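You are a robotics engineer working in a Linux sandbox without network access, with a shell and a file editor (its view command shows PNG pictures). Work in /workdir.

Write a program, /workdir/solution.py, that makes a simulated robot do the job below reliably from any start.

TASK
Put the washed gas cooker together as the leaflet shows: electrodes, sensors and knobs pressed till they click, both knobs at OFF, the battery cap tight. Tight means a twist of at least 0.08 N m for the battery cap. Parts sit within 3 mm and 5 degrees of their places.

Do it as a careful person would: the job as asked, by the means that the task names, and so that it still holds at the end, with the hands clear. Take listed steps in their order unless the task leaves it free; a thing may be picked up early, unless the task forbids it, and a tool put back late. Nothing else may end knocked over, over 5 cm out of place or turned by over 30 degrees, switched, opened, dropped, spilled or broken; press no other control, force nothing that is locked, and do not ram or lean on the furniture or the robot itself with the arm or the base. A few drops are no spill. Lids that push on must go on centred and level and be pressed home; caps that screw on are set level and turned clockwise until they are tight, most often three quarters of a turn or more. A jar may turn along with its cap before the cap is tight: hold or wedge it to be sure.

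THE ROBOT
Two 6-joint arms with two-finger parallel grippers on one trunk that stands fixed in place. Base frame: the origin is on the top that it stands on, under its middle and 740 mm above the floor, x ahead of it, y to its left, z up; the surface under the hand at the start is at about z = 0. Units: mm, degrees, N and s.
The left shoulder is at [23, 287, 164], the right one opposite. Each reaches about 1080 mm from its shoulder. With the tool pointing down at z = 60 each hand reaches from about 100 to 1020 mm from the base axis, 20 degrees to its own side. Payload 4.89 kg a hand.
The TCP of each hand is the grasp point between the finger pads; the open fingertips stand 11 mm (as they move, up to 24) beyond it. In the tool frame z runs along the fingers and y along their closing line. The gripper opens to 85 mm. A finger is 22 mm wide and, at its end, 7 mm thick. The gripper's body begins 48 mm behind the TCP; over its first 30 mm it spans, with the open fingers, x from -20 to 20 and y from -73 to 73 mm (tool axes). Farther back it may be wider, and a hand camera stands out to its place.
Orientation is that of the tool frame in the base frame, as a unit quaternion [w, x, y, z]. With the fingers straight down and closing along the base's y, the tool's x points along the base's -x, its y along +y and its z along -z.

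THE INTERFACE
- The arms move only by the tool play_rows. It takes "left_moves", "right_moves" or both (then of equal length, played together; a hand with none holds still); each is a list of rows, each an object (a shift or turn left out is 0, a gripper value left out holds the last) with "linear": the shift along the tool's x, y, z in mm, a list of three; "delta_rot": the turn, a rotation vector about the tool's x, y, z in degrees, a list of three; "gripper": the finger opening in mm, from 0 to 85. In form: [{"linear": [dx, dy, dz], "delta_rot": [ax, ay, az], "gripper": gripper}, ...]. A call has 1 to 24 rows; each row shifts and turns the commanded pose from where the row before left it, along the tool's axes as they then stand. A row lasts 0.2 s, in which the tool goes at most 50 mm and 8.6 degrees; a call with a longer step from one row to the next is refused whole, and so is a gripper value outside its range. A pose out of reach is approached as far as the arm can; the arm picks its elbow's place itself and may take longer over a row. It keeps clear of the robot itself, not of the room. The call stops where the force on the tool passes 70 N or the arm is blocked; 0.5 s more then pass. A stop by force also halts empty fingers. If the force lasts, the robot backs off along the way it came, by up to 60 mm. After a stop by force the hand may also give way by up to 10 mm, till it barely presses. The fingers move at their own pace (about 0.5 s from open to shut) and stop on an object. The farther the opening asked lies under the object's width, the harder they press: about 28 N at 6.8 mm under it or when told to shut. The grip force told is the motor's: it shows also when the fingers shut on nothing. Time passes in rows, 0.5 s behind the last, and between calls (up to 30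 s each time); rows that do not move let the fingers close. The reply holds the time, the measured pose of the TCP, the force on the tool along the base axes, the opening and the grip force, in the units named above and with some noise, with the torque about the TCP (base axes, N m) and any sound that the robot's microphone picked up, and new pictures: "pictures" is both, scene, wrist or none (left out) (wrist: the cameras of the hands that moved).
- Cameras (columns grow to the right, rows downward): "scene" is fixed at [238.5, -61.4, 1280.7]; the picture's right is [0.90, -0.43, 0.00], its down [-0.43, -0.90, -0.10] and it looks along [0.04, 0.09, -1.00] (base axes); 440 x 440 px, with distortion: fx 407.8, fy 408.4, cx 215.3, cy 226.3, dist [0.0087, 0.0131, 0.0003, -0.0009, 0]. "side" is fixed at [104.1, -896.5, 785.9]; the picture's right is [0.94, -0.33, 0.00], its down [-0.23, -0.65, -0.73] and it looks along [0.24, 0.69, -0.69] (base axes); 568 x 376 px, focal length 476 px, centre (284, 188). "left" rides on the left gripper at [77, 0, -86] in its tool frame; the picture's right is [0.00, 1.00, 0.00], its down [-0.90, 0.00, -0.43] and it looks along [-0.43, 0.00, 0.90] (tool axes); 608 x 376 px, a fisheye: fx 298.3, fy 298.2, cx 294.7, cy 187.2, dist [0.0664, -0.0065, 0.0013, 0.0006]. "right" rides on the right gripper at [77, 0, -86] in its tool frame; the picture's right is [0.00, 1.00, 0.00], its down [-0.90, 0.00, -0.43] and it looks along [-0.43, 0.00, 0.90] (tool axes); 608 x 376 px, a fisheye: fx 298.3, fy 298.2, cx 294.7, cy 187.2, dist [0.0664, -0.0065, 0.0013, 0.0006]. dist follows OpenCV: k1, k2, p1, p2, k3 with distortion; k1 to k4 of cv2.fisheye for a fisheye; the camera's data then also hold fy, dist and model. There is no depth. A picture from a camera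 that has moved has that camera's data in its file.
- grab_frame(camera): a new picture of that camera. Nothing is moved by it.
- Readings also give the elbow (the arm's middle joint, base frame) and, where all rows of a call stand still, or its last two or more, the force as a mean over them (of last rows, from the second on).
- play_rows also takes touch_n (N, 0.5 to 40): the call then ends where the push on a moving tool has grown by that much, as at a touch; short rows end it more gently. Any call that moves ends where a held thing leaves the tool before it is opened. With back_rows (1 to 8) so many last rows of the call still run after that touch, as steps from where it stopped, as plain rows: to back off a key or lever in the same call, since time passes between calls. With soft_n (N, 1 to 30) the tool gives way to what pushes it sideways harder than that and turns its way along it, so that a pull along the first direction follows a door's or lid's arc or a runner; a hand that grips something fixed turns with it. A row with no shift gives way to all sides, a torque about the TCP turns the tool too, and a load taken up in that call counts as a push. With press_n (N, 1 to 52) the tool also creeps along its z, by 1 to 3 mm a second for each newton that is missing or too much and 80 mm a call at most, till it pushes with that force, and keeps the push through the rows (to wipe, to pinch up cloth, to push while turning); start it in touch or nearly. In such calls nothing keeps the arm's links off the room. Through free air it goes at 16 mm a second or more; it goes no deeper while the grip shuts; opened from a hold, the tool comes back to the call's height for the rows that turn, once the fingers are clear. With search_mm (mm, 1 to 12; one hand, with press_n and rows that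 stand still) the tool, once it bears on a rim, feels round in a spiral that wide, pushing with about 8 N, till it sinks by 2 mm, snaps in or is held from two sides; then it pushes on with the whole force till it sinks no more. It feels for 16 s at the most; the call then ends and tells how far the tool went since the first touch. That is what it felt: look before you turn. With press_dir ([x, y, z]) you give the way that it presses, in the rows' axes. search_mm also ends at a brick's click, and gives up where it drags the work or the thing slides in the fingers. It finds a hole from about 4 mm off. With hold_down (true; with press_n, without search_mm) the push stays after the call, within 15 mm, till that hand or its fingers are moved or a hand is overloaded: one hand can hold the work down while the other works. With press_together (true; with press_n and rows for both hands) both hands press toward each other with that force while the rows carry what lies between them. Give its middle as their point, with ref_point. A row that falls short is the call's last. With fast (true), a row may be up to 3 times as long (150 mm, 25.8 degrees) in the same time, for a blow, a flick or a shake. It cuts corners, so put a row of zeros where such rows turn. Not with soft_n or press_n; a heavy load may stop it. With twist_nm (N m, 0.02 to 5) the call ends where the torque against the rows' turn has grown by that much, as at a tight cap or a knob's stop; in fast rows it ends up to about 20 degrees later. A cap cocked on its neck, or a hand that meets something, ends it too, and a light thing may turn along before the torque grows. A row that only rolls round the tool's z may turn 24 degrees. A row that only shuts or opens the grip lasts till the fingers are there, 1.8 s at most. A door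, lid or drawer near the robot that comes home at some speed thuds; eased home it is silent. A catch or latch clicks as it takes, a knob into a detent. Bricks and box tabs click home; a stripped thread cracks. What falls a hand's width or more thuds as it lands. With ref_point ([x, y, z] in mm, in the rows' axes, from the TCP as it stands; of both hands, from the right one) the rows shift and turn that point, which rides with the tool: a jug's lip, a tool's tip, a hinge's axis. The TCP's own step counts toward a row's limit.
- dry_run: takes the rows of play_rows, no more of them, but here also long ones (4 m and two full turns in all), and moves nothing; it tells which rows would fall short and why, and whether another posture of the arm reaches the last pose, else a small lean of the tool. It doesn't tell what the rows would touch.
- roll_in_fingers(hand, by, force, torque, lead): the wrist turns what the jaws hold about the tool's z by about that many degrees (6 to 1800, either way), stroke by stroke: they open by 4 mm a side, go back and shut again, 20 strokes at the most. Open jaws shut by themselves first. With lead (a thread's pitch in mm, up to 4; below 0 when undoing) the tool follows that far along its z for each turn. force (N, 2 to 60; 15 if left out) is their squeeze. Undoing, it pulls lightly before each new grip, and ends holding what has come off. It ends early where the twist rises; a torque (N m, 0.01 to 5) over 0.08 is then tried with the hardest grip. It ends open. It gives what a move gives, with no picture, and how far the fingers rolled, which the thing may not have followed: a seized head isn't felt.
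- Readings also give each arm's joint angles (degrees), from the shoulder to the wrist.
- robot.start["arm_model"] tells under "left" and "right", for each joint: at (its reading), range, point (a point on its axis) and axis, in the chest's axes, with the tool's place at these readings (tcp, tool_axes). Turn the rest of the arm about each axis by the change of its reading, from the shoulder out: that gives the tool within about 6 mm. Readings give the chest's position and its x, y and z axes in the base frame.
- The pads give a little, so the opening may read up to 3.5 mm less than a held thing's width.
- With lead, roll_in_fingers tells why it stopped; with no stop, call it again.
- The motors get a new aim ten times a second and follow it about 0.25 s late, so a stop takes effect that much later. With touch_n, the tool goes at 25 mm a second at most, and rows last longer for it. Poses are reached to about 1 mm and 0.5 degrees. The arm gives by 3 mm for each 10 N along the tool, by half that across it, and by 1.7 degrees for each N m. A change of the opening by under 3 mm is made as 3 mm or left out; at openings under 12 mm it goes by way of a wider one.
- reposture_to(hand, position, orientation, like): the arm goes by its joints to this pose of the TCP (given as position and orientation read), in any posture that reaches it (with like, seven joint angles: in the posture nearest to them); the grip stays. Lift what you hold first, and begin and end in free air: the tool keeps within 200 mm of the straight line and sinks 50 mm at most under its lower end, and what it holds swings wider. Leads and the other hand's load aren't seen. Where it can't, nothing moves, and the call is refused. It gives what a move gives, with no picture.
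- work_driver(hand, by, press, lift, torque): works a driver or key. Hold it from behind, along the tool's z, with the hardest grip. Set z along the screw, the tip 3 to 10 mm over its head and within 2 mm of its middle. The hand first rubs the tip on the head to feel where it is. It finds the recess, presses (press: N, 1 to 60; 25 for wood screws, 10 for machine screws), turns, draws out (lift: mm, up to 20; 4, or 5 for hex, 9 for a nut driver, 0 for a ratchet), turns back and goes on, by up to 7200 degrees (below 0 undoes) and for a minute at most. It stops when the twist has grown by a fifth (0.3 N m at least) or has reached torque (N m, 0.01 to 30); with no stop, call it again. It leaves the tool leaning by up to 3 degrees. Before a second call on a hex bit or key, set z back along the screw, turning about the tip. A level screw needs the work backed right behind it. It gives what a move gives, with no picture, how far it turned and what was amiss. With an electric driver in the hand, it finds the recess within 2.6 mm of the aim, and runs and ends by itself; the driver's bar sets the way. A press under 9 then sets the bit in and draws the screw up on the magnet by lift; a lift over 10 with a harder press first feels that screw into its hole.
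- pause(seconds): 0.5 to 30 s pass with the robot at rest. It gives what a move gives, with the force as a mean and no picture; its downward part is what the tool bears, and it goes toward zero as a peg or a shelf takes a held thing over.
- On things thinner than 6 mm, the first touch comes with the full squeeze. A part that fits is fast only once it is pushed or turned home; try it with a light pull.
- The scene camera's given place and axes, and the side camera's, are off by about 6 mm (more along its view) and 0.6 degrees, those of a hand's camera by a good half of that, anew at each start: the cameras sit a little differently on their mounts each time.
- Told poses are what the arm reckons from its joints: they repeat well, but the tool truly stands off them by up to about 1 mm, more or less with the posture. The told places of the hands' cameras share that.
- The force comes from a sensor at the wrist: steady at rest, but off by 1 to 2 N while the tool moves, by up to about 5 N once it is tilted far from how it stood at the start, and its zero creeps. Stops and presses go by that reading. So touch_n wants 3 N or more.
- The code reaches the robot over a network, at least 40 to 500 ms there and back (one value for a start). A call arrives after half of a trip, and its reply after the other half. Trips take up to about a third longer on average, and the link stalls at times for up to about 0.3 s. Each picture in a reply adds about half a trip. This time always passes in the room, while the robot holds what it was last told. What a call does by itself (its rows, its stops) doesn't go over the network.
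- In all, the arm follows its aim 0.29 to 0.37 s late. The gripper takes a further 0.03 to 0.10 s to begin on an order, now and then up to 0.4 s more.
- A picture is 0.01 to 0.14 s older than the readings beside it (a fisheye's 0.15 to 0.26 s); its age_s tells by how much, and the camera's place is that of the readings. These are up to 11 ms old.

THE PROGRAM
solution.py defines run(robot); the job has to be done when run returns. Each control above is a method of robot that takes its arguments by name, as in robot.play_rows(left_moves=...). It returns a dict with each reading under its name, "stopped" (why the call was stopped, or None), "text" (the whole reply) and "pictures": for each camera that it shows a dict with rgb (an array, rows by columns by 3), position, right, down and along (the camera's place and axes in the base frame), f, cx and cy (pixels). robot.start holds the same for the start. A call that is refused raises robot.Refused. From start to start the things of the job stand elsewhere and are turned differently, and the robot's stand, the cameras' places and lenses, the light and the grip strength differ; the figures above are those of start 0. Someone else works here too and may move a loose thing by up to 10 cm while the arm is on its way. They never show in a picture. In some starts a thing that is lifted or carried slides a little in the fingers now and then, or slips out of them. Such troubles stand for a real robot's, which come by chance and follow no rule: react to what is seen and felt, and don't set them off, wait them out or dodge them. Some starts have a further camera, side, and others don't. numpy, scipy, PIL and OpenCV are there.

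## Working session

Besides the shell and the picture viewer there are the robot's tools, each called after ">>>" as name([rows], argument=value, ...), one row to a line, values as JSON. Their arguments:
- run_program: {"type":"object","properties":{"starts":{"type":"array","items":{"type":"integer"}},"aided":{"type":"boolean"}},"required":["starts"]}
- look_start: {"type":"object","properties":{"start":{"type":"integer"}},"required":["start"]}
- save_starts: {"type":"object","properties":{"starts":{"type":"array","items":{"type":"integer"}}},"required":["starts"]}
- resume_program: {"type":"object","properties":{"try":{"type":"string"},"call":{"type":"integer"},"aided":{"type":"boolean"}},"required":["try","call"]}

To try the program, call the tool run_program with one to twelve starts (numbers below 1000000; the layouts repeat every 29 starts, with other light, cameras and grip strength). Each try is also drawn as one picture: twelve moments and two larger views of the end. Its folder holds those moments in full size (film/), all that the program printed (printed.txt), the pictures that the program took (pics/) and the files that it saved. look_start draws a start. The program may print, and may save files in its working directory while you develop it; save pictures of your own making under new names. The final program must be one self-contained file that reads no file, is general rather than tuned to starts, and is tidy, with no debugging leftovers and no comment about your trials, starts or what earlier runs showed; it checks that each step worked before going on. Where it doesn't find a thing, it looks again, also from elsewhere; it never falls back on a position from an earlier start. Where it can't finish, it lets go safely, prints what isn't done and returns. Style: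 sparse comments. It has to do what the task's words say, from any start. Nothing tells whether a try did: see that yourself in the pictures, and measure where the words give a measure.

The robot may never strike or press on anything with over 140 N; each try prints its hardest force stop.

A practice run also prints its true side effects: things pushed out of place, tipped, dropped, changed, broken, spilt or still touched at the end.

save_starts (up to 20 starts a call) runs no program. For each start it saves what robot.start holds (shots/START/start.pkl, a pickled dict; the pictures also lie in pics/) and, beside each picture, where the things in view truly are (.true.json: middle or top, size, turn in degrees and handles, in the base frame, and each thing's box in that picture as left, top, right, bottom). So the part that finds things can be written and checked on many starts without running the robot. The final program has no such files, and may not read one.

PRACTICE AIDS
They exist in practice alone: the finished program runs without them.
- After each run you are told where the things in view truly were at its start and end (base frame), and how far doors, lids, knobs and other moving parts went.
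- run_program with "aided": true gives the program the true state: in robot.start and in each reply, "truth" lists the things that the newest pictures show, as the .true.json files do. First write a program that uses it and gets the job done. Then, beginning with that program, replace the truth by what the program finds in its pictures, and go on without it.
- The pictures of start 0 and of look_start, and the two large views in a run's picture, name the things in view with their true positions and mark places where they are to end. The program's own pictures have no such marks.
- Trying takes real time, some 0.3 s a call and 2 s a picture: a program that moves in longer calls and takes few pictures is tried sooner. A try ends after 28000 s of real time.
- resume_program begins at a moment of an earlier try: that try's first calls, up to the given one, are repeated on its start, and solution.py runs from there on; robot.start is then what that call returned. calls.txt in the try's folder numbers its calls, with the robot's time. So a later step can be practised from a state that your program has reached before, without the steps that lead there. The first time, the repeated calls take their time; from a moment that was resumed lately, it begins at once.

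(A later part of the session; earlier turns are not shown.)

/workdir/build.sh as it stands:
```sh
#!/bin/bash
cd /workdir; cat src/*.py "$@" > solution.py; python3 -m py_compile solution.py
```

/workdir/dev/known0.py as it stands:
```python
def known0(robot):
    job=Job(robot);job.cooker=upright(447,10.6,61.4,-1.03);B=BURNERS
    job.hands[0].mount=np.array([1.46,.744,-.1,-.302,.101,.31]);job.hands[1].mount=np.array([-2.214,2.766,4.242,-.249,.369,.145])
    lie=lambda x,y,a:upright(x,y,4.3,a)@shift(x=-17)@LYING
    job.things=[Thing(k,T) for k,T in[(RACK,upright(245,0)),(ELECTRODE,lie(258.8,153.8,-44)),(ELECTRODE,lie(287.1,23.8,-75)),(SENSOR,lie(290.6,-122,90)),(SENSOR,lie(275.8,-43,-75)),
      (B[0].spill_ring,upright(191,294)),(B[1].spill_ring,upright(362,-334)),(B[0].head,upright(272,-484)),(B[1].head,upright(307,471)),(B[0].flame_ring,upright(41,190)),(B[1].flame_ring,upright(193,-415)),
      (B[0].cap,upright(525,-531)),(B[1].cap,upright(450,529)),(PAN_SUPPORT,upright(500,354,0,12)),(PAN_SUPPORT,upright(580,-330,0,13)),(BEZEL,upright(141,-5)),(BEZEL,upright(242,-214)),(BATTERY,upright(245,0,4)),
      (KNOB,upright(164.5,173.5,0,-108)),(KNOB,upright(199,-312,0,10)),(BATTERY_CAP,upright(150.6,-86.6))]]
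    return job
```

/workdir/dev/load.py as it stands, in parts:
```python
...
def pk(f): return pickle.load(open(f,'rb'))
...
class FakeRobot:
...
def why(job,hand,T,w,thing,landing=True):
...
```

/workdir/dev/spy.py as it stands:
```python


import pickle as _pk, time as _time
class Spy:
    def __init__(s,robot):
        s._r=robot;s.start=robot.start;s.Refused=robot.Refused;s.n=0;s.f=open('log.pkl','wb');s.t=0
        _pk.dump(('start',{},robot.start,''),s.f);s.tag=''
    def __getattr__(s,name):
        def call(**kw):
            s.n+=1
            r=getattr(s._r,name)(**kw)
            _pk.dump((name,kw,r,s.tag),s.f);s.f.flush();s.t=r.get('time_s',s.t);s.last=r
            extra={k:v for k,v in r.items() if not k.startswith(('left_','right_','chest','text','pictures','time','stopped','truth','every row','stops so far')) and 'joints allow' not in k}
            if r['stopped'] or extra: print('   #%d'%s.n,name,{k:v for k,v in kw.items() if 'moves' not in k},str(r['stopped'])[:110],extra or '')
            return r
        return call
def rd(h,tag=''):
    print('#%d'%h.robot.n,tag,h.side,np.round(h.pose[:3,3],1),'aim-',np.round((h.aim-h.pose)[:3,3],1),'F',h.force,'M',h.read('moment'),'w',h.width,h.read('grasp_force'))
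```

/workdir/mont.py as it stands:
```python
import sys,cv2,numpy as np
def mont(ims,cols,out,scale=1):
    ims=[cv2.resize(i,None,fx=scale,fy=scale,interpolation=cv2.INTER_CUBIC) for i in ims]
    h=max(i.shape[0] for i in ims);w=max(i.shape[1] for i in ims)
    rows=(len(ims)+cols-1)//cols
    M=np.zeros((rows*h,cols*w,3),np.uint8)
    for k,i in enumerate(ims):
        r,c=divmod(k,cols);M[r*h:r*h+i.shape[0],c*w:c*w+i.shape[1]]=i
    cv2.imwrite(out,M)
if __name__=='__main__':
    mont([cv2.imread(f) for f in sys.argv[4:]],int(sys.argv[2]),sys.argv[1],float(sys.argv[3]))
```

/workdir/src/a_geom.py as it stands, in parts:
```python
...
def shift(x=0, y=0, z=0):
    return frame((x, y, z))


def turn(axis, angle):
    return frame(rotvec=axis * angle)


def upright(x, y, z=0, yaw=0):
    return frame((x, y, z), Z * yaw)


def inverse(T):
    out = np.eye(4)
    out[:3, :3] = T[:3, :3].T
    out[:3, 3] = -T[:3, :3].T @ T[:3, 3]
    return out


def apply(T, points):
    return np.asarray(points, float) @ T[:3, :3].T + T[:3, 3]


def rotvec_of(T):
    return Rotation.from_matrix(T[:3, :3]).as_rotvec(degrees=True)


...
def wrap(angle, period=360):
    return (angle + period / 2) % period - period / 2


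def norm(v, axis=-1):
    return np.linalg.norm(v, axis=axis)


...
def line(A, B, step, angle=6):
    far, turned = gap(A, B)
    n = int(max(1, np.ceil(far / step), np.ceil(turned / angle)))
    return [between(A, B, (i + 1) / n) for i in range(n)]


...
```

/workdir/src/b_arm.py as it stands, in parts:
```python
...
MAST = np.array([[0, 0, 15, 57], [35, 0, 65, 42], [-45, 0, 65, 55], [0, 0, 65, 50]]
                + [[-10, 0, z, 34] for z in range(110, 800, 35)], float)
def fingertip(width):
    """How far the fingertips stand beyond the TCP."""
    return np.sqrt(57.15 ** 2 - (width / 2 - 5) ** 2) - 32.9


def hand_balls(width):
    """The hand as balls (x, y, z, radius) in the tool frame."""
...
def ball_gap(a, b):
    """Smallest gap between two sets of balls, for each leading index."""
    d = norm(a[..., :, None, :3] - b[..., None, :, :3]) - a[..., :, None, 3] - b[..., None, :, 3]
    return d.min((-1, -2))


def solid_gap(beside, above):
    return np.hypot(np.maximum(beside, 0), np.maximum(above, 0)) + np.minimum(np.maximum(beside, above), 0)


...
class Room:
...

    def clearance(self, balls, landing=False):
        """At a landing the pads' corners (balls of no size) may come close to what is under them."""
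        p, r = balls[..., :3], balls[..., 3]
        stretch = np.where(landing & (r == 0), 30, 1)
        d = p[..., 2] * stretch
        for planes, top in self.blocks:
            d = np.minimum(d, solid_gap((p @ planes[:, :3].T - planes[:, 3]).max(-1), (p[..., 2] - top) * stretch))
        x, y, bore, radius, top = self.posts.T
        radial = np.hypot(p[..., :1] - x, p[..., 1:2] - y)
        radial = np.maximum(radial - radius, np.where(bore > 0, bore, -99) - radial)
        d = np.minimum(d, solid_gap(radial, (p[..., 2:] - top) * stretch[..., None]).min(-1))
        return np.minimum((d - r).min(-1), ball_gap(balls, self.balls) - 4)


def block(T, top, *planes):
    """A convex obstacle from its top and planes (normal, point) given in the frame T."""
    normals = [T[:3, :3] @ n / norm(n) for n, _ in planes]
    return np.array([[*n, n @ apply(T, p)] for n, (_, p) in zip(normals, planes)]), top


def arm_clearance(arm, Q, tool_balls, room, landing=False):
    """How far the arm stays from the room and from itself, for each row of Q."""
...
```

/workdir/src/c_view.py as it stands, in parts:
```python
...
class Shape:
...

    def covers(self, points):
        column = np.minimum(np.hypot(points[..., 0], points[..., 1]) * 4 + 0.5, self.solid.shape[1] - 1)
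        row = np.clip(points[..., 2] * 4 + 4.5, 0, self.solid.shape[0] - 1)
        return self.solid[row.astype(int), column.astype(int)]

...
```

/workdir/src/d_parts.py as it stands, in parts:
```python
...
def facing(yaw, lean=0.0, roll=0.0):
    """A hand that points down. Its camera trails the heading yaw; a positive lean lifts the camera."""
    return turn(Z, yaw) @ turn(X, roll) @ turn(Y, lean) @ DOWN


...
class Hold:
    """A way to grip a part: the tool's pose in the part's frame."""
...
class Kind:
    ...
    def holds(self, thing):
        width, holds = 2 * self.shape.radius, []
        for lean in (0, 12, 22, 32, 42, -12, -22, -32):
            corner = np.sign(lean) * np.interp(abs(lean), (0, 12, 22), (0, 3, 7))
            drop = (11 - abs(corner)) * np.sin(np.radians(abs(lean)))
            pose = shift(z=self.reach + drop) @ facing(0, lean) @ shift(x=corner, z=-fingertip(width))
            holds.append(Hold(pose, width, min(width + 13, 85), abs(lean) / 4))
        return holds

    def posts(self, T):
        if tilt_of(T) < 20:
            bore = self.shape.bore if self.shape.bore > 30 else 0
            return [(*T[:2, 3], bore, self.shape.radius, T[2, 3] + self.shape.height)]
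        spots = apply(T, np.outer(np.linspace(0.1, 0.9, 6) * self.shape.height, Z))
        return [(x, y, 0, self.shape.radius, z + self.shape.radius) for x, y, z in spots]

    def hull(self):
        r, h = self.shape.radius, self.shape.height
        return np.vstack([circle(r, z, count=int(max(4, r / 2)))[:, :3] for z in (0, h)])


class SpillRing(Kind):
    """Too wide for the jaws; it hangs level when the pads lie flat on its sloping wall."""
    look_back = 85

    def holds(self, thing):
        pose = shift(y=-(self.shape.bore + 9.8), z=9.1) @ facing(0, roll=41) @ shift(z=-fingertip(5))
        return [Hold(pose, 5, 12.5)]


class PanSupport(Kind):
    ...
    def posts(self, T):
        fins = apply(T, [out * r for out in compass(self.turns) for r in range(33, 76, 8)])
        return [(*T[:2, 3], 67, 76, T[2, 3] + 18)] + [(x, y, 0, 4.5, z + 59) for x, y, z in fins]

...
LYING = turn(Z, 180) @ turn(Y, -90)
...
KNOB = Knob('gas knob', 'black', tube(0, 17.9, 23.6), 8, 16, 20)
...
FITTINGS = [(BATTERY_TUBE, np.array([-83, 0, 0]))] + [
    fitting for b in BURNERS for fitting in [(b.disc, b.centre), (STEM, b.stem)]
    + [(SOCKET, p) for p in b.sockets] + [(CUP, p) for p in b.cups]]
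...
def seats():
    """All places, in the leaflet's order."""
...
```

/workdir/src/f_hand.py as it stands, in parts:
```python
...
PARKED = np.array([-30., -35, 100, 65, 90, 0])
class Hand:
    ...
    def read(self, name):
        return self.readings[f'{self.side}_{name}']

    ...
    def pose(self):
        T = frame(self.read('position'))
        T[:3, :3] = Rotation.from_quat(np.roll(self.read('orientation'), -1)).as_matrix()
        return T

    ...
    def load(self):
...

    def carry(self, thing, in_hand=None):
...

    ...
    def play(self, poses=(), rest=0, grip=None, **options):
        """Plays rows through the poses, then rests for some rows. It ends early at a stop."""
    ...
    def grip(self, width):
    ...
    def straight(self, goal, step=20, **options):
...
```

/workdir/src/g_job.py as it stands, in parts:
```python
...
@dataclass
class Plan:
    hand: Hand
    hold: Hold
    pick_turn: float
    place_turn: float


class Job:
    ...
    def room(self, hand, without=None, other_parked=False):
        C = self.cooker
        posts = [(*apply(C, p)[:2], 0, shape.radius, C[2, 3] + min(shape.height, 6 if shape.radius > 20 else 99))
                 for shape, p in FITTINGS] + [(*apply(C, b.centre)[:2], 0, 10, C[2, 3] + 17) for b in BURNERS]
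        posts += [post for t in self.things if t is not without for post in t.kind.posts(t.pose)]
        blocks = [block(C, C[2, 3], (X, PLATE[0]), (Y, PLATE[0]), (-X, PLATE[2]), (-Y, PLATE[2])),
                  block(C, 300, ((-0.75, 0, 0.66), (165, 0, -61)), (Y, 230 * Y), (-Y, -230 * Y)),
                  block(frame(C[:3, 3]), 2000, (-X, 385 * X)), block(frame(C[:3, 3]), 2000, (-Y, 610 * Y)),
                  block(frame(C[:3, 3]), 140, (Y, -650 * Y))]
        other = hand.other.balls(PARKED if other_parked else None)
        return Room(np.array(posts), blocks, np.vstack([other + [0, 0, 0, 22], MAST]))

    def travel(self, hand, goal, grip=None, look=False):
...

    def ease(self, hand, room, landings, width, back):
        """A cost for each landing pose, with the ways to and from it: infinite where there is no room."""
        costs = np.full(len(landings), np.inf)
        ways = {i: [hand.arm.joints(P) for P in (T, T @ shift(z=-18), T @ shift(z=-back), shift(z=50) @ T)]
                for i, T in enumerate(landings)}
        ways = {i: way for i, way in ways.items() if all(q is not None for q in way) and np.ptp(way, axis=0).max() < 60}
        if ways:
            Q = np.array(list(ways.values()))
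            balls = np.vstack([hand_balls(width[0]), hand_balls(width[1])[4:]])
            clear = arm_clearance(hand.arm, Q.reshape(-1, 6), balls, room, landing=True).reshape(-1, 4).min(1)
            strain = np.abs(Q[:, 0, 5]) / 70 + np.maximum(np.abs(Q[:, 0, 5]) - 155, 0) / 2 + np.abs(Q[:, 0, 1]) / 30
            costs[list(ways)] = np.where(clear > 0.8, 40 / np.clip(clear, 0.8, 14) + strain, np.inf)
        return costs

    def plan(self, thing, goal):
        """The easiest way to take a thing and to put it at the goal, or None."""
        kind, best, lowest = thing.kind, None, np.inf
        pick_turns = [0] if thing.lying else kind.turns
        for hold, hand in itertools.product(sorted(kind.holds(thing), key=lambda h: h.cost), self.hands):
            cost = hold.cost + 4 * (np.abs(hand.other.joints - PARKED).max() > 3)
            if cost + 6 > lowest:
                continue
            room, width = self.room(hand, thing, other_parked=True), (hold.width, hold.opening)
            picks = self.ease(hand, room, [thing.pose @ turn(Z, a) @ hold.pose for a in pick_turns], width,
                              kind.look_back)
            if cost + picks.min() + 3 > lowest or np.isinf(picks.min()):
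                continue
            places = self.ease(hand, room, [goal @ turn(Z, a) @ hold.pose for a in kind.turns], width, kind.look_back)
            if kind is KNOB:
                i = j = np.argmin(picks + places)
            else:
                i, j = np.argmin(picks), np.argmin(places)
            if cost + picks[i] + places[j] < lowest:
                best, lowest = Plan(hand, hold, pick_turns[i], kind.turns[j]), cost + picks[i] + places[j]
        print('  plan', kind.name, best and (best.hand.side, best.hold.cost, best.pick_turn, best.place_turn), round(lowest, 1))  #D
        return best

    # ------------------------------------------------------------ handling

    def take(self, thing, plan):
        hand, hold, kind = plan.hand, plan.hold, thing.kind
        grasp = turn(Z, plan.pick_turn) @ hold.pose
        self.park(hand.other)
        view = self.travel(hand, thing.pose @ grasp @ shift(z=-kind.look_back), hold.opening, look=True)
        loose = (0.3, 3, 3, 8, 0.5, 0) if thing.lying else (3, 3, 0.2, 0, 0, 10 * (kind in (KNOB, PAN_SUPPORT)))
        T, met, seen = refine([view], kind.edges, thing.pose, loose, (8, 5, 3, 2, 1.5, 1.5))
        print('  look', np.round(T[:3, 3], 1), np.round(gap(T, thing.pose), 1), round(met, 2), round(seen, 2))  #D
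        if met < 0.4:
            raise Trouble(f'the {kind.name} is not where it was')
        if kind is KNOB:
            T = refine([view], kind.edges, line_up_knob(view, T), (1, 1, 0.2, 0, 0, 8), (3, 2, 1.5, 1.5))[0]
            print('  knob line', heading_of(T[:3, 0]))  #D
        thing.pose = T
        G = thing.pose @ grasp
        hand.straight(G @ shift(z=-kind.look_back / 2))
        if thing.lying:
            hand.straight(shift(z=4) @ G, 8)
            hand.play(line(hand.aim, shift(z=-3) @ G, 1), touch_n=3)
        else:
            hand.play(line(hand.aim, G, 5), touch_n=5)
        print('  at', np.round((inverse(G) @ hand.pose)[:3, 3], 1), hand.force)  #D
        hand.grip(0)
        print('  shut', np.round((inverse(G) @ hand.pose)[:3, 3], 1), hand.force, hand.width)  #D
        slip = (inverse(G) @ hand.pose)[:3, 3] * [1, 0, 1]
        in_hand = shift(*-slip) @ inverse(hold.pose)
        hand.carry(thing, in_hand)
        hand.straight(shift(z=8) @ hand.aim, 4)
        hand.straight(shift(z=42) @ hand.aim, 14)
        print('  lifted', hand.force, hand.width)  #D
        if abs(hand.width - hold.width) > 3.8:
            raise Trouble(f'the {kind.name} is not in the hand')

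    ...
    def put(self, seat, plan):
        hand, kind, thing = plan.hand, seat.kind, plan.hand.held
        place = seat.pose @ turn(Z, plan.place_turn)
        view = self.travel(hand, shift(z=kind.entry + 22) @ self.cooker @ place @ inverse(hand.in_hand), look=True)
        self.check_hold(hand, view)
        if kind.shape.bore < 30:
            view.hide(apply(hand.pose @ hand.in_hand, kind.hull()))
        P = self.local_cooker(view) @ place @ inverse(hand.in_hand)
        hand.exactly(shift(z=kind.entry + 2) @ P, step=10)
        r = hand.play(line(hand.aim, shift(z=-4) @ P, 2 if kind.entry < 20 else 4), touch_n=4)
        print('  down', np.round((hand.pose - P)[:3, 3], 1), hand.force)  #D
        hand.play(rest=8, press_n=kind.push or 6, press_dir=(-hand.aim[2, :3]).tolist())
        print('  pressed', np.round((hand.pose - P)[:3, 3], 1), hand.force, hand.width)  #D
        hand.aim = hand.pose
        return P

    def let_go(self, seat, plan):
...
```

```bash
cd /workdir && cat > dev/t8.py <<'E'
exec(open('/workdir/dev/load.py').read());exec(open('dev/known0.py').read());import time
job=known0(FakeRobot(pk('shots/0/start.pkl')))
t=job.things[9];h=job.hands[0];hold=t.kind.holds(t)[3];room=job.room(h,t,True)
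print(job.ease(h,room,[t.pose@turn(Z,a)@hold.pose for a in t.kind.turns],(hold.width,hold.opening),55).round())
print(job.ease(h,room,[job.cooker@job.seats[8].pose@turn(Z,a)@hold.pose for a in t.kind.turns],(hold.width,hold.opening),55).round())
print(job.plan(t,job.cooker@job.seats[8].pose))
for i in (7,):
    job.things[i].pose=job.cooker@job.seats[6].pose
print(job.plan(t,job.cooker@job.seats[8].pose))
for a in (0,90,180): print(why(job,h,job.cooker@job.seats[8].pose@turn(Z,a)@hold.pose,hold.width,t))
E
python3 dev/t8.py
```

```text
[inf inf inf inf inf inf inf inf inf inf inf inf inf  4.  4.  7. inf inf
 inf  6.  3.  3.  4.  4.]
[ 4.  4.  4.  4.  4.  4.  5.  5.  5.  5. 12. inf  7.  5.  5.  5.  5.  5.
  4.  4.  4.  4.  4.  4.]
  plan large flame ring ('left', 5.5, np.int64(300), np.int64(345)) 16.8
Plan(hand=<__main__.Hand object at 0x7fd55ac75160>, hold=Hold(pose=array([[-0.92718385,  0.        , -0.37460659,  0.60597008],
       [ 0.        ,  1.        ,  0.        ,  0.        ],
       [ 0.37460659,  0.        , -0.92718385, 23.68452509],
       [ 0.        ,  0.        ,  0.        ,  1.        ]]), width=np.float64(58.1), opening=np.float64(71.1), cost=5.5), pick_turn=np.int64(300), place_turn=np.int64(345))
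  plan large flame ring None inf
None
q=[17. 27. 90. 86. 82. 13.] hand 0.1 ball [ -6. -29.  19.   0.] at [487.1  83.8  86.9] links 88 own 302 231 90
q=[  5.   9. 126. 138.  58.  95.] hand 0.1 ball [-6. 29. 19.  0.] at [459.8 112.1  86.9] links 88 own 300 171 118
q=[  27.   12.  132.  173.  104. -157.] hand 0.1 ball [ -6. -29.  19.   0.] at [490.6 141.9  86.9] links 88 own 322 152 76
```

```bash
cd /workdir && python3 - <<'E'
s=open('/workdir/src/c_view.py').read()
s=s.replace("""    def covers(self, points):""","""    def posts(self, foot):
        steps = [(r, z) for r, z in self.profile if np.all(self.profile >= [r, z], 1).sum() == 1]
        return [(*foot[:2], self.bore * (self.bore > 30), r, foot[2] + z) for r, z in steps]

    def covers(self, points):""")
open('/workdir/src/c_view.py','w').write(s)
s=open('/workdir/src/d_parts.py').read()
s=s.replace("""            bore = self.shape.bore if self.shape.bore > 30 else 0
            return [(*T[:2, 3], bore, self.shape.radius, T[2, 3] + self.shape.height)]
        spots = apply(T, np.outer(np.linspace(0.1, 0.9, 6) * self.shape.height, Z))""","""            return self.shape.posts(T[:3, 3])
        spots = apply(T, np.outer(np.linspace(0.1, 0.9, 6) * self.shape.height, Z))""")
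s=s.replace("""        return holds


class Knob""","""        return holds

    def shifting_holds(self):
        \"\"\"Grips that only lift a lying part out of a tight place: across it, by its ends, or askew.\"\"\"
        r, length, holds = self.shape.radius, self.shape.height, []
        for yaw, lean, aside in itertools.product(range(0, 360, 15), (0, 15, 30, 42), (0, -5, 5)):
            askew = abs(wrap(yaw, 180))
            sin, cos = np.sin(np.radians(askew)), np.cos(np.radians(askew))
            width = 2 * r if askew <= 45 else length * sin
            if lean and (aside or askew > 50):
                continue
            opening = max(2 * r, min(length, 22 / max(cos, 0.1)) * sin + 2 * r * cos * (askew < 70)) + 9
            pose = (shift(0.5 - r, 0, length * (0.56 if askew < 45 else 0.5)) @ inverse(LYING) @ facing(yaw, lean)
                    @ shift(x=aside + 9 * (lean > 0), z=-fingertip(width) - 0.5 * (lean > 0)))
            cost = np.interp(askew, (0, 30, 45, 60, 75, 90), (0, 3, 12, 14, 6, 5)) + lean / 5 + abs(aside) / 2
            holds.append(Hold(pose, width, opening, cost))
        return holds


class Knob""")
open('/workdir/src/d_parts.py','w').write(s)
s=open('/workdir/src/g_job.py').read()
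a=s.index("        posts = [(*apply(C, p)");b=s.index("        posts += [post for t in")
s=s[:a]+"        posts = [post for shape, p in FITTINGS for post in shape.posts(apply(C, p))]\n"+s[b:]
s=s.replace("""    # ------------------------------------------------------------ handling
""","""    def free_spots(self, thing, near):
        \"\"\"Places on the table with room round them, the nearest first.\"\"\"
        grid = np.array(list(itertools.product(range(160, 700, 30), range(-520, 521, 30), [0])), float)
        grid[:, 1] += self.cooker[1, 3]
        room = self.room(self.hands[0], thing)
        room.balls = np.vstack([MAST] + [hand.arm.column + [0, 0, 0, 90] for hand in self.hands])
        probes = np.column_stack([grid[:, :2], np.ones(len(grid)), 0 * grid[:, 0]])[:, None]
        room_left = room.clearance(probes, landing=True, floor=False) - max(thing.kind.shape.radius, 17)
        return grid[np.argsort(norm(grid - near) / 10 + 3 * np.maximum(55 - room_left, 0))]

    def plan_shift(self, thing, goal):
        \"\"\"A way to put a thing where it can be taken to its goal: (plan, pose on the table), or None.\"\"\"
        kind, picks = thing.kind, []
        holds = kind.shifting_holds() if thing.lying else kind.holds(thing)
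        for hand in self.hands:
            room = self.room(hand, thing, other_parked=True)
            for hold in holds:
                turns = [0] if thing.lying else kind.turns
                costs = self.ease(hand, room, [thing.pose @ turn(Z, a) @ hold.pose for a in turns],
                                  (hold.width, hold.opening), kind.look_back)
                picks.append((hold.cost + costs.min() + self.change_cost(hand), Plan(hand, hold, turns[costs.argmin()], 0)))
        picks = sorted((p for p in picks if p[0] < np.inf), key=lambda p: p[0])
        for cost, plan in picks[:4]:
            hand, hold = plan.hand, plan.hold
            room = self.room(hand, thing, other_parked=True)
            for spot in self.free_spots(thing, (thing.middle + goal[:3, 3]) / 2)[:60:3]:
                rest = shift(-kind.shape.height / 2, 0, kind.shape.radius) @ LYING if thing.lying else shift()
                poses = [upright(*spot, yaw) @ rest for yaw in range(0, 360, 30)]
                costs = self.ease(hand, room, [T @ hold.pose for T in poses], (hold.width, hold.opening), kind.look_back)
                for i in np.argsort(costs)[:np.isfinite(costs).sum()]:
                    if self.plan(thing, goal, poses[i], limit=34):
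                        print('  shift', hand.side, round(cost, 1), hold.cost, round(hold.width), np.round(rotvec_of(hold.pose)), spot, i * 30)  #D
                        return plan, poses[i]
        return None

    # ------------------------------------------------------------ handling
""")
s=s.replace("""    def plan(self, thing, goal):
        \"\"\"The easiest way to take a thing and to put it at the goal, or None.\"\"\"
        kind, best, lowest = thing.kind, None, np.inf
""","""    def change_cost(self, hand):
        return 4 * (np.abs(hand.other.joints - PARKED).max() > 3)

    def plan(self, thing, goal, start=None, limit=np.inf):
        \"\"\"The easiest way to take a thing and to put it at the goal, or None.\"\"\"
        kind, best, lowest = thing.kind, None, limit
        start = thing.pose if start is None else start
""")
s=s.replace("cost = hold.cost + 4 * (np.abs(hand.other.joints - PARKED).max() > 3)","cost = hold.cost + self.change_cost(hand)")
s=s.replace("picks = self.ease(hand, room, [thing.pose @ turn(Z, a) @ hold.pose for a in pick_turns], width,\n                              kind.look_back)","picks = self.ease(hand, room, [start @ turn(Z, a) @ hold.pose for a in pick_turns], width, kind.look_back)")
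s=s.replace("        print('  plan', kind.name,","        if best: print('  plan', kind.name,")
s+='''
    def set_down(self, plan, pose):
        hand, thing = plan.hand, plan.hand.held
        P = pose @ inverse(hand.in_hand)
        self.travel(hand, shift(z=35) @ P)
        hand.straight(shift(z=thing.kind.shape.radius * thing.lying + 4) @ P, 12)
        hand.play(line(hand.aim, shift(z=-3) @ P, 1.5), touch_n=3)
        print('  set down', np.round((hand.pose - P)[:3, 3], 1), hand.force, hand.width)  #D
        thing.pose = pose
        hand.carry(None)
        hand.grip(hand.width + 12)
        hand.straight(hand.aim @ shift(z=-45))
'''
s=s.replace("""            hand.play(line(hand.aim, shift(z=-3) @ G, 1), touch_n=3)
""","""            hand.play(line(hand.aim, shift(z=-4) @ G, 1), touch_n=3)
            if fingertip(hold.width) - fingertip(hold.opening) > 0.8:
                hand.play([hand.aim @ shift(z=fingertip(hold.opening) - fingertip(hold.width))])
""")
s=s.replace("if abs(hand.width - hold.width) > 3.8:","if abs(hand.width - hold.width) > 3.8 and not (thing.lying and hand.width > 5):")
open('/workdir/src/g_job.py','w').write(s)
s=open('/workdir/src/b_arm.py').read()
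s=s.replace("def clearance(self, balls, landing=False):","def clearance(self, balls, landing=False, floor=True):").replace("d = p[..., 2] * stretch","d = p[..., 2] * stretch if floor else np.inf")
open('/workdir/src/b_arm.py','w').write(s)
E
cat > dev/t8.py <<'E'
exec(open('/workdir/dev/load.py').read());exec(open('dev/known0.py').read());import time
job=known0(FakeRobot(pk('shots/0/start.pkl')))
for seat in job.seats:
    for thing in job.things:
        if thing.kind is seat.kind and not thing.seated:
            t=time.time();goal=job.cooker@seat.pose;plan=job.plan(thing,goal) or job.plan_shift(thing,goal);print('     ',seat.kind.name,bool(plan),round(time.time()-t,1))
            if plan: thing.seated=True;thing.pose=job.cooker@seat.pose;break
E
python3 dev/t8.py
```

```text
Still running in the background as job /tmp/bash_jobs.1000/1e439d27fdfa (pid 2205).
```

```bash
kill -- -$(cat /tmp/bash_jobs.1000/1e439d27fdfa/pid); cd /workdir && cat > dev/t8.py <<'E'
exec(open('/workdir/dev/load.py').read());exec(open('dev/known0.py').read());import time
job=known0(FakeRobot(pk('shots/0/start.pkl')))
t=job.things[3];goal=job.cooker@job.seats[0].pose
sp=job.free_spots(t,(t.middle+goal[:3,3])/2);print(sp[:60:3])
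for hold in t.kind.holds(t):
  for h in job.hands:
    room=job.room(h,t,True);t0=time.time()
    print(h.side,job.ease(h,room,[goal@turn(Z,a)@hold.pose for a in t.kind.turns],(hold.width,hold.opening),55).round(),round(time.time()-t0,2))
    print(job.ease(h,room,[upright(*sp[0],a)@shift(-16,0,4.3)@LYING@hold.pose for a in range(0,360,30)],(hold.width,hold.opening),55).round())
hold=t.kind.holds(t)[0];print(why(job,h,upright(*sp[0],180)@shift(-16,0,4.3)@LYING@hold.pose,17.6,t));print(len(room.posts),len(room.balls))
E
timeout 100 python3 dev/t8.py
```

```text
[[ 340.   300.6    0. ]
 [ 310.   360.6    0. ]
 [ 460.  -449.4    0. ]
 [ 430.  -479.4    0. ]
 [ 670.   390.6    0. ]
 [ 640.   420.6    0. ]
 [ 640.  -479.4    0. ]
 [ 670.  -479.4    0. ]
 [ 640.  -509.4    0. ]
 [ 550.   510.6    0. ]
 [ 580.   510.6    0. ]
 [ 670.   480.6    0. ]
 [ 640.   510.6    0. ]
 [ 640.   330.6    0. ]
 [ 340.   390.6    0. ]
 [ 460.  -269.4    0. ]
 [ 190.  -149.4    0. ]
 [ 370.  -449.4    0. ]
 [ 490.  -449.4    0. ]
 [ 370.   420.6    0. ]]
left [inf inf inf 17. 17. 17. 17. 18. 18. 20. inf inf 22. 19. 18. 18. inf inf
 inf 17. 17. 17. inf inf] 0.13
[inf inf  6.  6. inf inf inf inf 25. inf inf inf]
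right [inf inf inf inf inf inf inf inf inf inf 18. 19. 19. inf inf inf 22. 19.
 18. 18. 18. 17. inf inf] 0.08
[ 7. inf inf inf inf inf inf inf 25. inf inf inf]
left [inf inf inf 36. 35. 35. 36. 36. 37. 40. inf inf inf 37. 37. inf inf inf
 inf 36. 36. inf inf inf] 0.1
[inf 17.  6.  6. inf inf inf inf  8. inf inf 28.]
right [inf inf inf inf inf inf inf inf inf inf 37. inf 43. inf inf inf inf inf
 37. 36. 36. 36. inf inf] 0.08
[ 7. 16. inf inf inf inf inf inf  8. inf inf 27.]
left [inf inf 28. 28. 28. 28. 28. 29. 29. 30. inf inf 32. 30. 29. 29. inf inf
 29. 29. 29. 29. 28. inf] 0.2
[inf inf  8.  6. inf inf inf inf inf inf inf inf]
right [inf inf inf inf inf inf inf inf inf inf 29. 30. 30. 32. inf inf 32. 30.
 29. 29. 29. 29. 29. inf] 0.14
[inf inf inf inf inf inf inf inf inf inf inf inf]
left [17. 17. 17. 17. 17. 17. 17. 17. 18. 18. 26. inf 19. 18. 18. 17. inf inf
 17. 17. 17. 17. 17. 17.] 0.12
[inf inf inf  6. inf inf inf inf inf inf inf inf]
right [17. inf inf inf inf inf inf 18. inf 18. 18. 18. 18. 20. inf inf 20. 18.
 18. 18. 17. 17. 17. 17.] 0.09
[inf inf inf inf inf inf inf inf inf inf inf inf]
left [inf inf inf inf 18. 19. inf inf 21. inf inf inf inf inf inf inf inf inf
 inf 19. 18. inf inf inf] 0.08
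[inf  9.  6.  6. inf inf inf inf  5.  9.  9. 10.]
right [inf inf inf inf inf inf inf inf inf inf inf inf inf inf inf inf inf inf
 inf inf 18. inf inf inf] 0.06
[ 7.  8. inf  8. inf inf inf inf  5.  9.  9. 10.]
q=[ 68.  47.  80. 139. 118.  65.] hand 3.6 ball [  55.    0. -116.   16.] at [222.9 300.6 100. ] links -51 own 444 242 74
178 68
```

```bash
cd /workdir && python3 - <<'E'
s=open('/workdir/src/b_arm.py').read()
a=s.index("    def clearance(self, balls, landing");b=s.index("def block(")
s=s[:a]+'''    def clearance(self, balls, landing=False, floor=True):
        """At a landing the pads' corners (balls of no size) may come close to what is under them."""
        p, r = balls[..., :3], balls[..., 3]
        stretch = np.where(landing & (r == 0), 30, 1)
        d = p[..., 2] * stretch if floor else np.full(r.shape, np.inf)
        for planes, top in self.blocks:
            d = np.minimum(d, solid_gap((p @ planes[:, :3].T - planes[:, 3]).max(-1), (p[..., 2] - top) * stretch))
        for x, y, bore, radius, top in self.posts:
            near = (p[..., 2] - r < top + 30) & (np.abs(p[..., 1] - y) - r < radius + 60)
            if near.any():
                radial = np.hypot(*(p[near][:, :2] - [x, y]).T)
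                radial = np.maximum(radial - radius, (bore or -99) - radial)
                d[near] = np.minimum(d[near], solid_gap(radial, (p[near][:, 2] - top) * stretch[near]))
        large = r.reshape(-1, r.shape[-1])[0] > 0
        others = ball_gap(balls[..., large | (np.arange(len(large)) % 4 == 0), :], self.balls)
        return np.minimum((d - r).min(-1), others - 4)


'''+s[b:]
s=s.replace("""    d = norm(a[..., :, None, :3] - b[..., None, :, :3]) - a[..., :, None, 3] - b[..., None, :, 3]
    return d.min((-1, -2))""","""    p, q = a[..., :3], np.swapaxes(b[..., :3], -1, -2)
    squares = (p * p).sum(-1, keepdims=True) + (q * q).sum(-2, keepdims=True) - 2 * p @ q
    return (np.sqrt(np.abs(squares)) - a[..., :, None, 3] - b[..., None, :, 3]).min((-1, -2))""")
open('/workdir/src/b_arm.py','w').write(s)
s=open('/workdir/src/g_job.py').read()
a=s.index("    def ease(self");b=s.index("    def free_spots")
s=s[:a]+'''    def ease(self, hand, thing, hold, poses):
        """A cost for gripping the thing at each pose, with the ways there and back: infinite without room."""
        costs, ways = np.full(len(poses), np.inf), {}
        for i, T in enumerate(np.array(poses) @ hold.pose):
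            stops = T, T @ shift(z=-18), T @ shift(z=-thing.kind.look_back), shift(z=50) @ T
            way = list(itertools.takewhile(lambda q: q is not None, map(hand.arm.joints, stops)))
            if len(way) == 4 and np.ptp(way, axis=0).max() < 60:
                ways[i] = way
        if ways:
            Q, room = np.array(list(ways.values())), self.room(hand, thing, other_parked=True)
            balls = np.vstack([hand_balls(hold.width), hand_balls(hold.opening)[4:]])
            clear = arm_clearance(hand.arm, Q.reshape(-1, 6), balls, room, landing=True).reshape(-1, 4).min(1)
            strain = np.abs(Q[:, 0, 5]) / 70 + np.maximum(np.abs(Q[:, 0, 5]) - 155, 0) / 2 + np.abs(Q[:, 0, 1]) / 30
            costs[list(ways)] = np.where(clear > 0.8, 40 / np.clip(clear, 0.8, 14) + strain, np.inf)
        return costs

    def change_cost(self, hand):
        return 4 * (np.abs(hand.other.joints - PARKED).max() > 3)

    def plan(self, thing, goal, starts=None, start_costs=0):
        """The easiest way to take a thing, where it is or from one of the starts, to its goal. May be None."""
        kind, best = thing.kind, None
        starts = thing.turned() if starts is None else starts
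        ends = [goal @ turn(Z, a) for a in kind.turns]
        for hold, hand in itertools.product(sorted(kind.holds(thing), key=lambda h: h.cost), self.hands):
            cost = hold.cost + self.change_cost(hand)
            if best and cost + 6 > best.cost:
                continue
            picks = self.ease(hand, thing, hold, starts) + start_costs
            if cost + picks.min() + 3 >= (best.cost if best else np.inf):
                continue
            places = self.ease(hand, thing, hold, ends)
            keyed = kind is KNOB and len(starts) == len(ends)
            i, j = [np.argmin(picks + places)] * 2 if keyed else (np.argmin(picks), np.argmin(places))
            cost += picks[i] + places[j]
            if cost < (best.cost if best else np.inf):
                best = Plan(hand, hold, starts[i], ends[j], cost)
        if best: print('  plan', kind.name, best.hand.side, best.hold.cost, np.round(rotvec_of(best.start @ best.hold.pose)), round(best.cost, 1))  #D
        return best

'''+s[b:]
a=s.index("    def plan_shift");b=s.index("    # ------------------------------------------------------------ handling")
s=s[:a]+'''    def plan_shift(self, thing, goal):
        """A way to move a thing to a spot on the table from which it can be taken to its goal. May be None."""
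        kind, picks, starts = thing.kind, [], thing.turned()
        for hold, hand in itertools.product(kind.shifting_holds() if thing.lying else kind.holds(thing), self.hands):
            cost = hold.cost + self.change_cost(hand)
            if len(picks) < 3 or cost + 3 < picks[2].cost:
                costs = self.ease(hand, thing, hold, starts) + cost
                if costs.min() < np.inf:
                    picks.append(Plan(hand, hold, starts[costs.argmin()], goal, costs.min()))
                    picks.sort(key=lambda p: p.cost)
        rest = shift(-kind.shape.height / 2, 0, kind.shape.radius) @ LYING if thing.lying else shift()
        spots = self.free_spots(thing, (thing.middle + goal[:3, 3]) / 2)
        for plan, some in itertools.product(picks[:3], (spots[:6], spots[6:18])):
            poses = np.array([upright(*spot[:3], yaw) @ rest for spot in some for yaw in range(0, 360, 30)])
            costs = self.ease(plan.hand, thing, plan.hold, poses) + np.repeat(some[:, 3], 12)
            onward = np.isfinite(costs).any() and self.plan(thing, goal, poses[costs < np.inf], costs[costs < np.inf])
            if onward:
                plan.end = onward.start
                print('  shift', plan.hand.side, round(plan.cost, 1), plan.hold.cost, round(plan.hold.width), np.round(plan.end[:3, 3]))  #D
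                return plan
        return None

'''+s[b:]
s=s.replace("""        return grid[np.argsort(norm(grid - near) / 10 + 3 * np.maximum(55 - room_left, 0))]
""","""        costs, spots = norm(grid - near) / 60 + np.maximum(45 - room_left, 0) / 2, []
        for i in np.argsort(costs):
            if room_left[i] > 12 and all(norm(grid[i] - spot[:3]) > 70 for spot in spots):
                spots.append(np.r_[grid[i], costs[i]])
        return np.array(spots)
""").replace('with room round them, the nearest first.','with room round them (x, y, z, cost), the best first.').replace("range(160, 700, 30), range(-520, 521, 30)","range(130, 700, 20), range(-520, 521, 20)")
s=s.replace("""    pick_turn: float
    place_turn: float
""","""    start: np.ndarray
    end: np.ndarray
    cost: float
""").replace("class Plan:\n",'class Plan:\n    """The poses at the start and at the end are the part\'s, turned about its axis as the hold needs it."""\n')
s=s.replace("grasp = turn(Z, plan.pick_turn) @ hold.pose","grasp = inverse(thing.pose) @ plan.start @ hold.pose")
s=s.replace("place = seat.pose @ turn(Z, plan.place_turn)","place = inverse(self.cooker) @ plan.end")
s=s.replace("""    def set_down(self, plan, pose):
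        hand, thing = plan.hand, plan.hand.held
""","""    def set_down(self, plan):
        hand, thing, pose = plan.hand, plan.hand.held, plan.end
""")
open('/workdir/src/g_job.py','w').write(s)
s=open('/workdir/src/d_parts.py').read()
s+='''
    def turned(self):
        """The poses that look alike, or nearly."""
        return [self.pose] if self.lying else [self.pose @ turn(Z, a) for a in self.kind.turns]
'''
s=s.replace("""            holds.append(Hold(pose, width, opening, cost))
        return holds
""","""            holds.append(Hold(pose, width, opening, cost))
        return sorted(holds, key=lambda hold: hold.cost)
""")
open('/workdir/src/d_parts.py','w').write(s)
E
cat > dev/t8.py <<'E'
exec(open('/workdir/dev/load.py').read());exec(open('dev/known0.py').read());import time
job=known0(FakeRobot(pk('shots/0/start.pkl')))
for seat in job.seats:
    for thing in job.things:
        if thing.kind is seat.kind and not thing.seated:
            t=time.time();goal=job.cooker@seat.pose;plan=job.plan(thing,goal) or job.plan_shift(thing,goal);print('     ',seat.kind.name,bool(plan),round(time.time()-t,1),flush=True)
            if plan: thing.seated=True;thing.pose=job.cooker@seat.pose;break
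E
timeout 200 python3 dev/t8.py
```

```text
  plan flame sensor right 0.0 [-110.  110.   30.] 38.4
  shift right 18.3 7.5 33 [150. 107.   4.]
      flame sensor True 2.2
  plan flame sensor right 3.3333333333333335 [-116.  116.   21.] 28.6
  shift right 20.0 8.5 32 [150. 107.   4.]
      flame sensor True 2.8
  plan spark electrode left 3.3333333333333335 [146.  84. -26.] 26.1
  shift left 9.6 0.0 9 [362. 276.   4.]
      spark electrode True 1.7
  plan spark electrode right 0.0 [-76. 132.  20.] 35.9
  shift left 16.4 6.0 32 [258. 185.   4.]
      spark electrode True 2.5
  plan large spill ring left 0 [  21. -162.  -61.] 28.6
      large spill ring True 0.1
  plan small spill ring right 0 [  0. 169.  63.] 27.9
      small spill ring True 0.1
  plan large burner head right 3.0 [ -65. -156.   -7.] 22.9
      large burner head True 0.6
  plan small burner head left 3.0 [  65. -156.    7.] 22.7
      small burner head True 0.7
  plan large flame ring left 5.5 [ -80. -139.  -16.] 18.9
      large flame ring True 0.4
  plan small flame ring right 8.0 [  19. -147.    6.] 25.0
      small flame ring True 0.4
  plan large burner cap right 0.0 [ 47. 174.  -0.] 12.9
      large burner cap True 0.1
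  plan small burner cap left 3.0 [-85. 147.   9.] 17.4
      small burner cap True 0.2
  plan pan support left 0 [-19. 179.   0.] 10.3
      pan support True 0.0
  plan pan support right 0 [-20. 179.   0.] 11.0
      pan support True 0.0
  plan knob bezel left 0.0 [ 69. 166.  -0.] 14.5
      knob bezel True 0.5
  plan knob bezel right 3.0 [  22. -167.    2.] 15.5
      knob bezel True 0.2
      battery False 15.4
  plan gas knob left 3.0 [-60. 157.   6.] 14.6
      gas knob True 0.3
  plan gas knob right 5.5 [159.  58. -31.] 18.1
      gas knob True 0.3
  plan battery cap right 3.0 [-65. 156.   7.] 17.0
      battery cap True 1.0
```

```bash
cd /workdir && cat > dev/e3.py <<'E'
def run(robot):
    robot=Spy(robot);job=known0(robot)
    for seat in job.seats:
        if seat.kind in(BATTERY,BATTERY_CAP,KNOB): continue
        print('==',seat.kind.name,'#',robot.n,robot.t)
        thing=next(t for t in job.things if t.kind is seat.kind and not t.seated);goal=job.cooker@seat.pose
        robot.tag=seat.kind.name
        try:
            plan=job.plan(thing,goal)
            if not plan:
                plan=job.plan_shift(thing,goal);job.take(thing,plan);job.set_down(plan);plan=job.plan(thing,goal)
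            job.take(thing,plan)
        except Trouble as e:
            print('TROUBLE',e)
            if plan.hand.held: return
            continue
        job.put(seat,plan);job.let_go(seat,plan)
E
./build.sh dev/spy.py dev/known0.py dev/e3.py
```

```text
(no output)
```

>>> run_program(starts=[0], aided=true)

```text
start 0: the program ran to its end; ended at 552 s after 266 calls; force stops 0; side effects: none; picture: runs/009_start0/film.png
truly, at the start (base frame, mm): gas cooker body middle [455.0, 11.0, 43.0], turned -91.0 degrees; large spill ring middle [190.0, 294.0, 8.0], turned 101.0 degrees; large burner head middle [272.0, -484.0, 10.0], turned 13.0 degrees; large flame ring middle [40.0, 190.0, 6.0], turned -7.0 degrees; large burner cap middle [525.0, -531.0, 7.0], turned -2.0 degrees; pan support middle [500.0, 354.0, 30.0], turned -168.0 degrees; knob bezel middle [140.0, -5.0, 4.0], turned -41.0 degrees; small spill ring middle [362.0, -334.0, 8.0], turned -120.0 degrees; small burner head middle [307.0, 471.0, 10.0], turned 83.0 degrees; small flame ring middle [193.0, -415.0, 6.0], turned -15.0 degrees; small burner cap middle [450.0, 529.0, 7.0], turned -156.0 degrees; pan support middle [580.0, -330.0, 30.0], turned 13.0 degrees; knob bezel middle [242.0, -214.0, 4.0], turned 176.0 degrees; ignition battery middle [244.0, 0.0, 29.0], turned -90.0 degrees; white spark electrode middle [257.0, 154.0, 5.0], turned 135.0 degrees; copper flame sensor middle [289.0, -122.0, 5.0], turned -90.0 degrees
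truly, at the end (base frame, mm): gas cooker body middle [455.0, 11.0, 43.0], turned -91.0 degrees; large spill ring middle [489.0, 113.0, 70.0], turned 40.0 degrees; large burner head middle [488.0, 114.0, 78.0], turned 56.0 degrees; large flame ring middle [488.0, 113.0, 89.0], turned 52.0 degrees; large burner cap middle [489.0, 113.0, 96.0], turned 26.0 degrees; pan support middle [488.0, 113.0, 92.0], turned 179.0 degrees; knob bezel middle [365.0, 116.0, 66.0], turned -42.0 degrees; small spill ring middle [485.0, -93.0, 70.0], turned -136.0 degrees; small burner head middle [485.0, -93.0, 78.0], turned 126.0 degrees; small flame ring middle [485.0, -93.0, 89.0], turned 165.0 degrees; small burner cap middle [485.0, -92.0, 96.0], turned 142.0 degrees; pan support middle [485.0, -93.0, 92.0], turned -1.0 degrees; knob bezel middle [361.0, -91.0, 66.0], turned -170.0 degrees; ignition battery middle [244.0, 0.0, 29.0], turned -90.0 degrees; white spark electrode middle [516.0, 140.0, 86.0], turned 64.0 degrees; copper flame sensor middle [515.0, 86.0, 86.0], turned 33.0 degrees
-0.2] [-0.1 -0.3 -0.1] 0.73 0.35
  cooker [-0.4  0.1  0.1] [-0.08 -0.01 -0.05] 0.48 0.67
   #227 play_rows {'touch_n': 4} stopped in row 7 (right hand): the force on the tool changed by as much as was asked; the commanded pose now l 
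  down [ 0.1 -0.4  0.2] [-0.4  0.2 -2.3]
  pressed [ 0.2 -0.4  0.1] [-0.2  0.5  1.6] 6.0
  cooker [-0.2 -0.3  0.1] [-0.05  0.   -0.12] 0.48 0.9
  seated [ 0.1 -0.8  0.4] [-0.1 -0.2 -0.1] 0.75 0.84
== pan support # 230 481.9
  plan pan support right 0 [-20. 179.   0.] 7.0
  look [ 5.805e+02 -3.312e+02  1.000e-01] [1.3 0.2] 0.75 0.85
  at [-0.2  0.5 -0.4] [-0.9 -0.6  0.3]
  shut [-0.1  0.5 -0.5] [-1.1 -0.3  0. ] 6.0
  lifted [-0.6  0.  -4. ] 6.0
  in hand [ 0.7 -0.5 -0.2] [-0.4 -0.7 -0.2] 0.73 0.35
  cooker [-0.1 -0.3 -0.2] [ 0.    0.01 -0.12] 0.46 0.7
   #239 play_rows {'touch_n': 4} stopped in row 7 (right hand): the force on the tool changed by as much as was asked; the commanded pose now l 
  down [-0.2  0.2  0.1] [-0.2  0.  -2.9]
  pressed [-0.   0.3  0. ] [0.2 0.1 0.8] 6.0
  cooker [ 0.1 -0.3 -0.2] [-0.    0.02 -0.  ] 0.43 0.93
  seated [-0.2 -0.3  1. ] [-0.3 -0.  -0.2] 0.77 0.83
== knob bezel # 242 506.9
  plan knob bezel right 0.0 [-69. 166.   0.] 11.2
  look [140.2  -5.6   0. ] [1. 0.] 0.61 1.0
  at [-0.1  0.2 -1.5] [-0.6  0.4  0.6]
  shut [-0.1  0.2 -1.7] [-1.  -0.7  3.1] 53.6
  lifted [ 0.4 -0.1 -1.3] 53.6
  in hand [-0.2 -0.3  0. ] [-0.7 -0.4  0. ] 0.6 0.85
  cooker [-0.6  0.2 -0.3] [-0.02 -0.01 -0.02] 0.54 0.15
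   #251 play_rows {'touch_n': 4} stopped in row 6 (right hand): the force on the tool changed by as much as was asked; the commanded pose now l 
  down [-0.5  0.3  4.4] [ 0.  -1.2 -0.9]
  pressed [-0.2  0.5  1.1] [-0.6 -1.3  6. ] 53.6
  cooker [-0.8 -0.1  0.2] [-0.02 -0.02 -0.13] 0.53 0.34
  seated [-0.7 -0.2  2.3] [-0.2  0.7 -0. ] 0.68 1.0
== knob bezel # 254 529.5
  plan knob bezel right 3.0 [  22. -167.    2.] 11.5
  look [ 242.1 -215.3    0. ] [1.3 0. ] 0.7 1.0
  at [0.2 0.3 0.2] [-0.4 -0.2  0.1]
  shut [0.1 0.3 0.2] [-0.2 -0.2  0.3] 53.2
  lifted [-0.7  0.5  0. ] 53.2
  in hand [ 1.1 -0.1 -0.1] [-0.2  3.  -0. ] 0.61 0.87
  cooker [-0.3 -0.   0.3] [-0.01 -0.   -0.05] 0.71 0.08
   #263 play_rows {'touch_n': 4} stopped in row 8 (right hand): the force on the tool changed by as much as was asked; the commanded pose now l 
  down [0.7 0.4 0.4] [-0.4 -0.5  0.7]
  pressed [0.7 0.2 0.4] [-0.2  1.8  5.1] 53.2
  cooker [-0.4 -0.   0.2] [-0.01 -0.   -0.06] 0.53 0.22
  seated [ 1.  -0.5 -1.3] [1.4 0.8 0. ] 0.65 1.0
```

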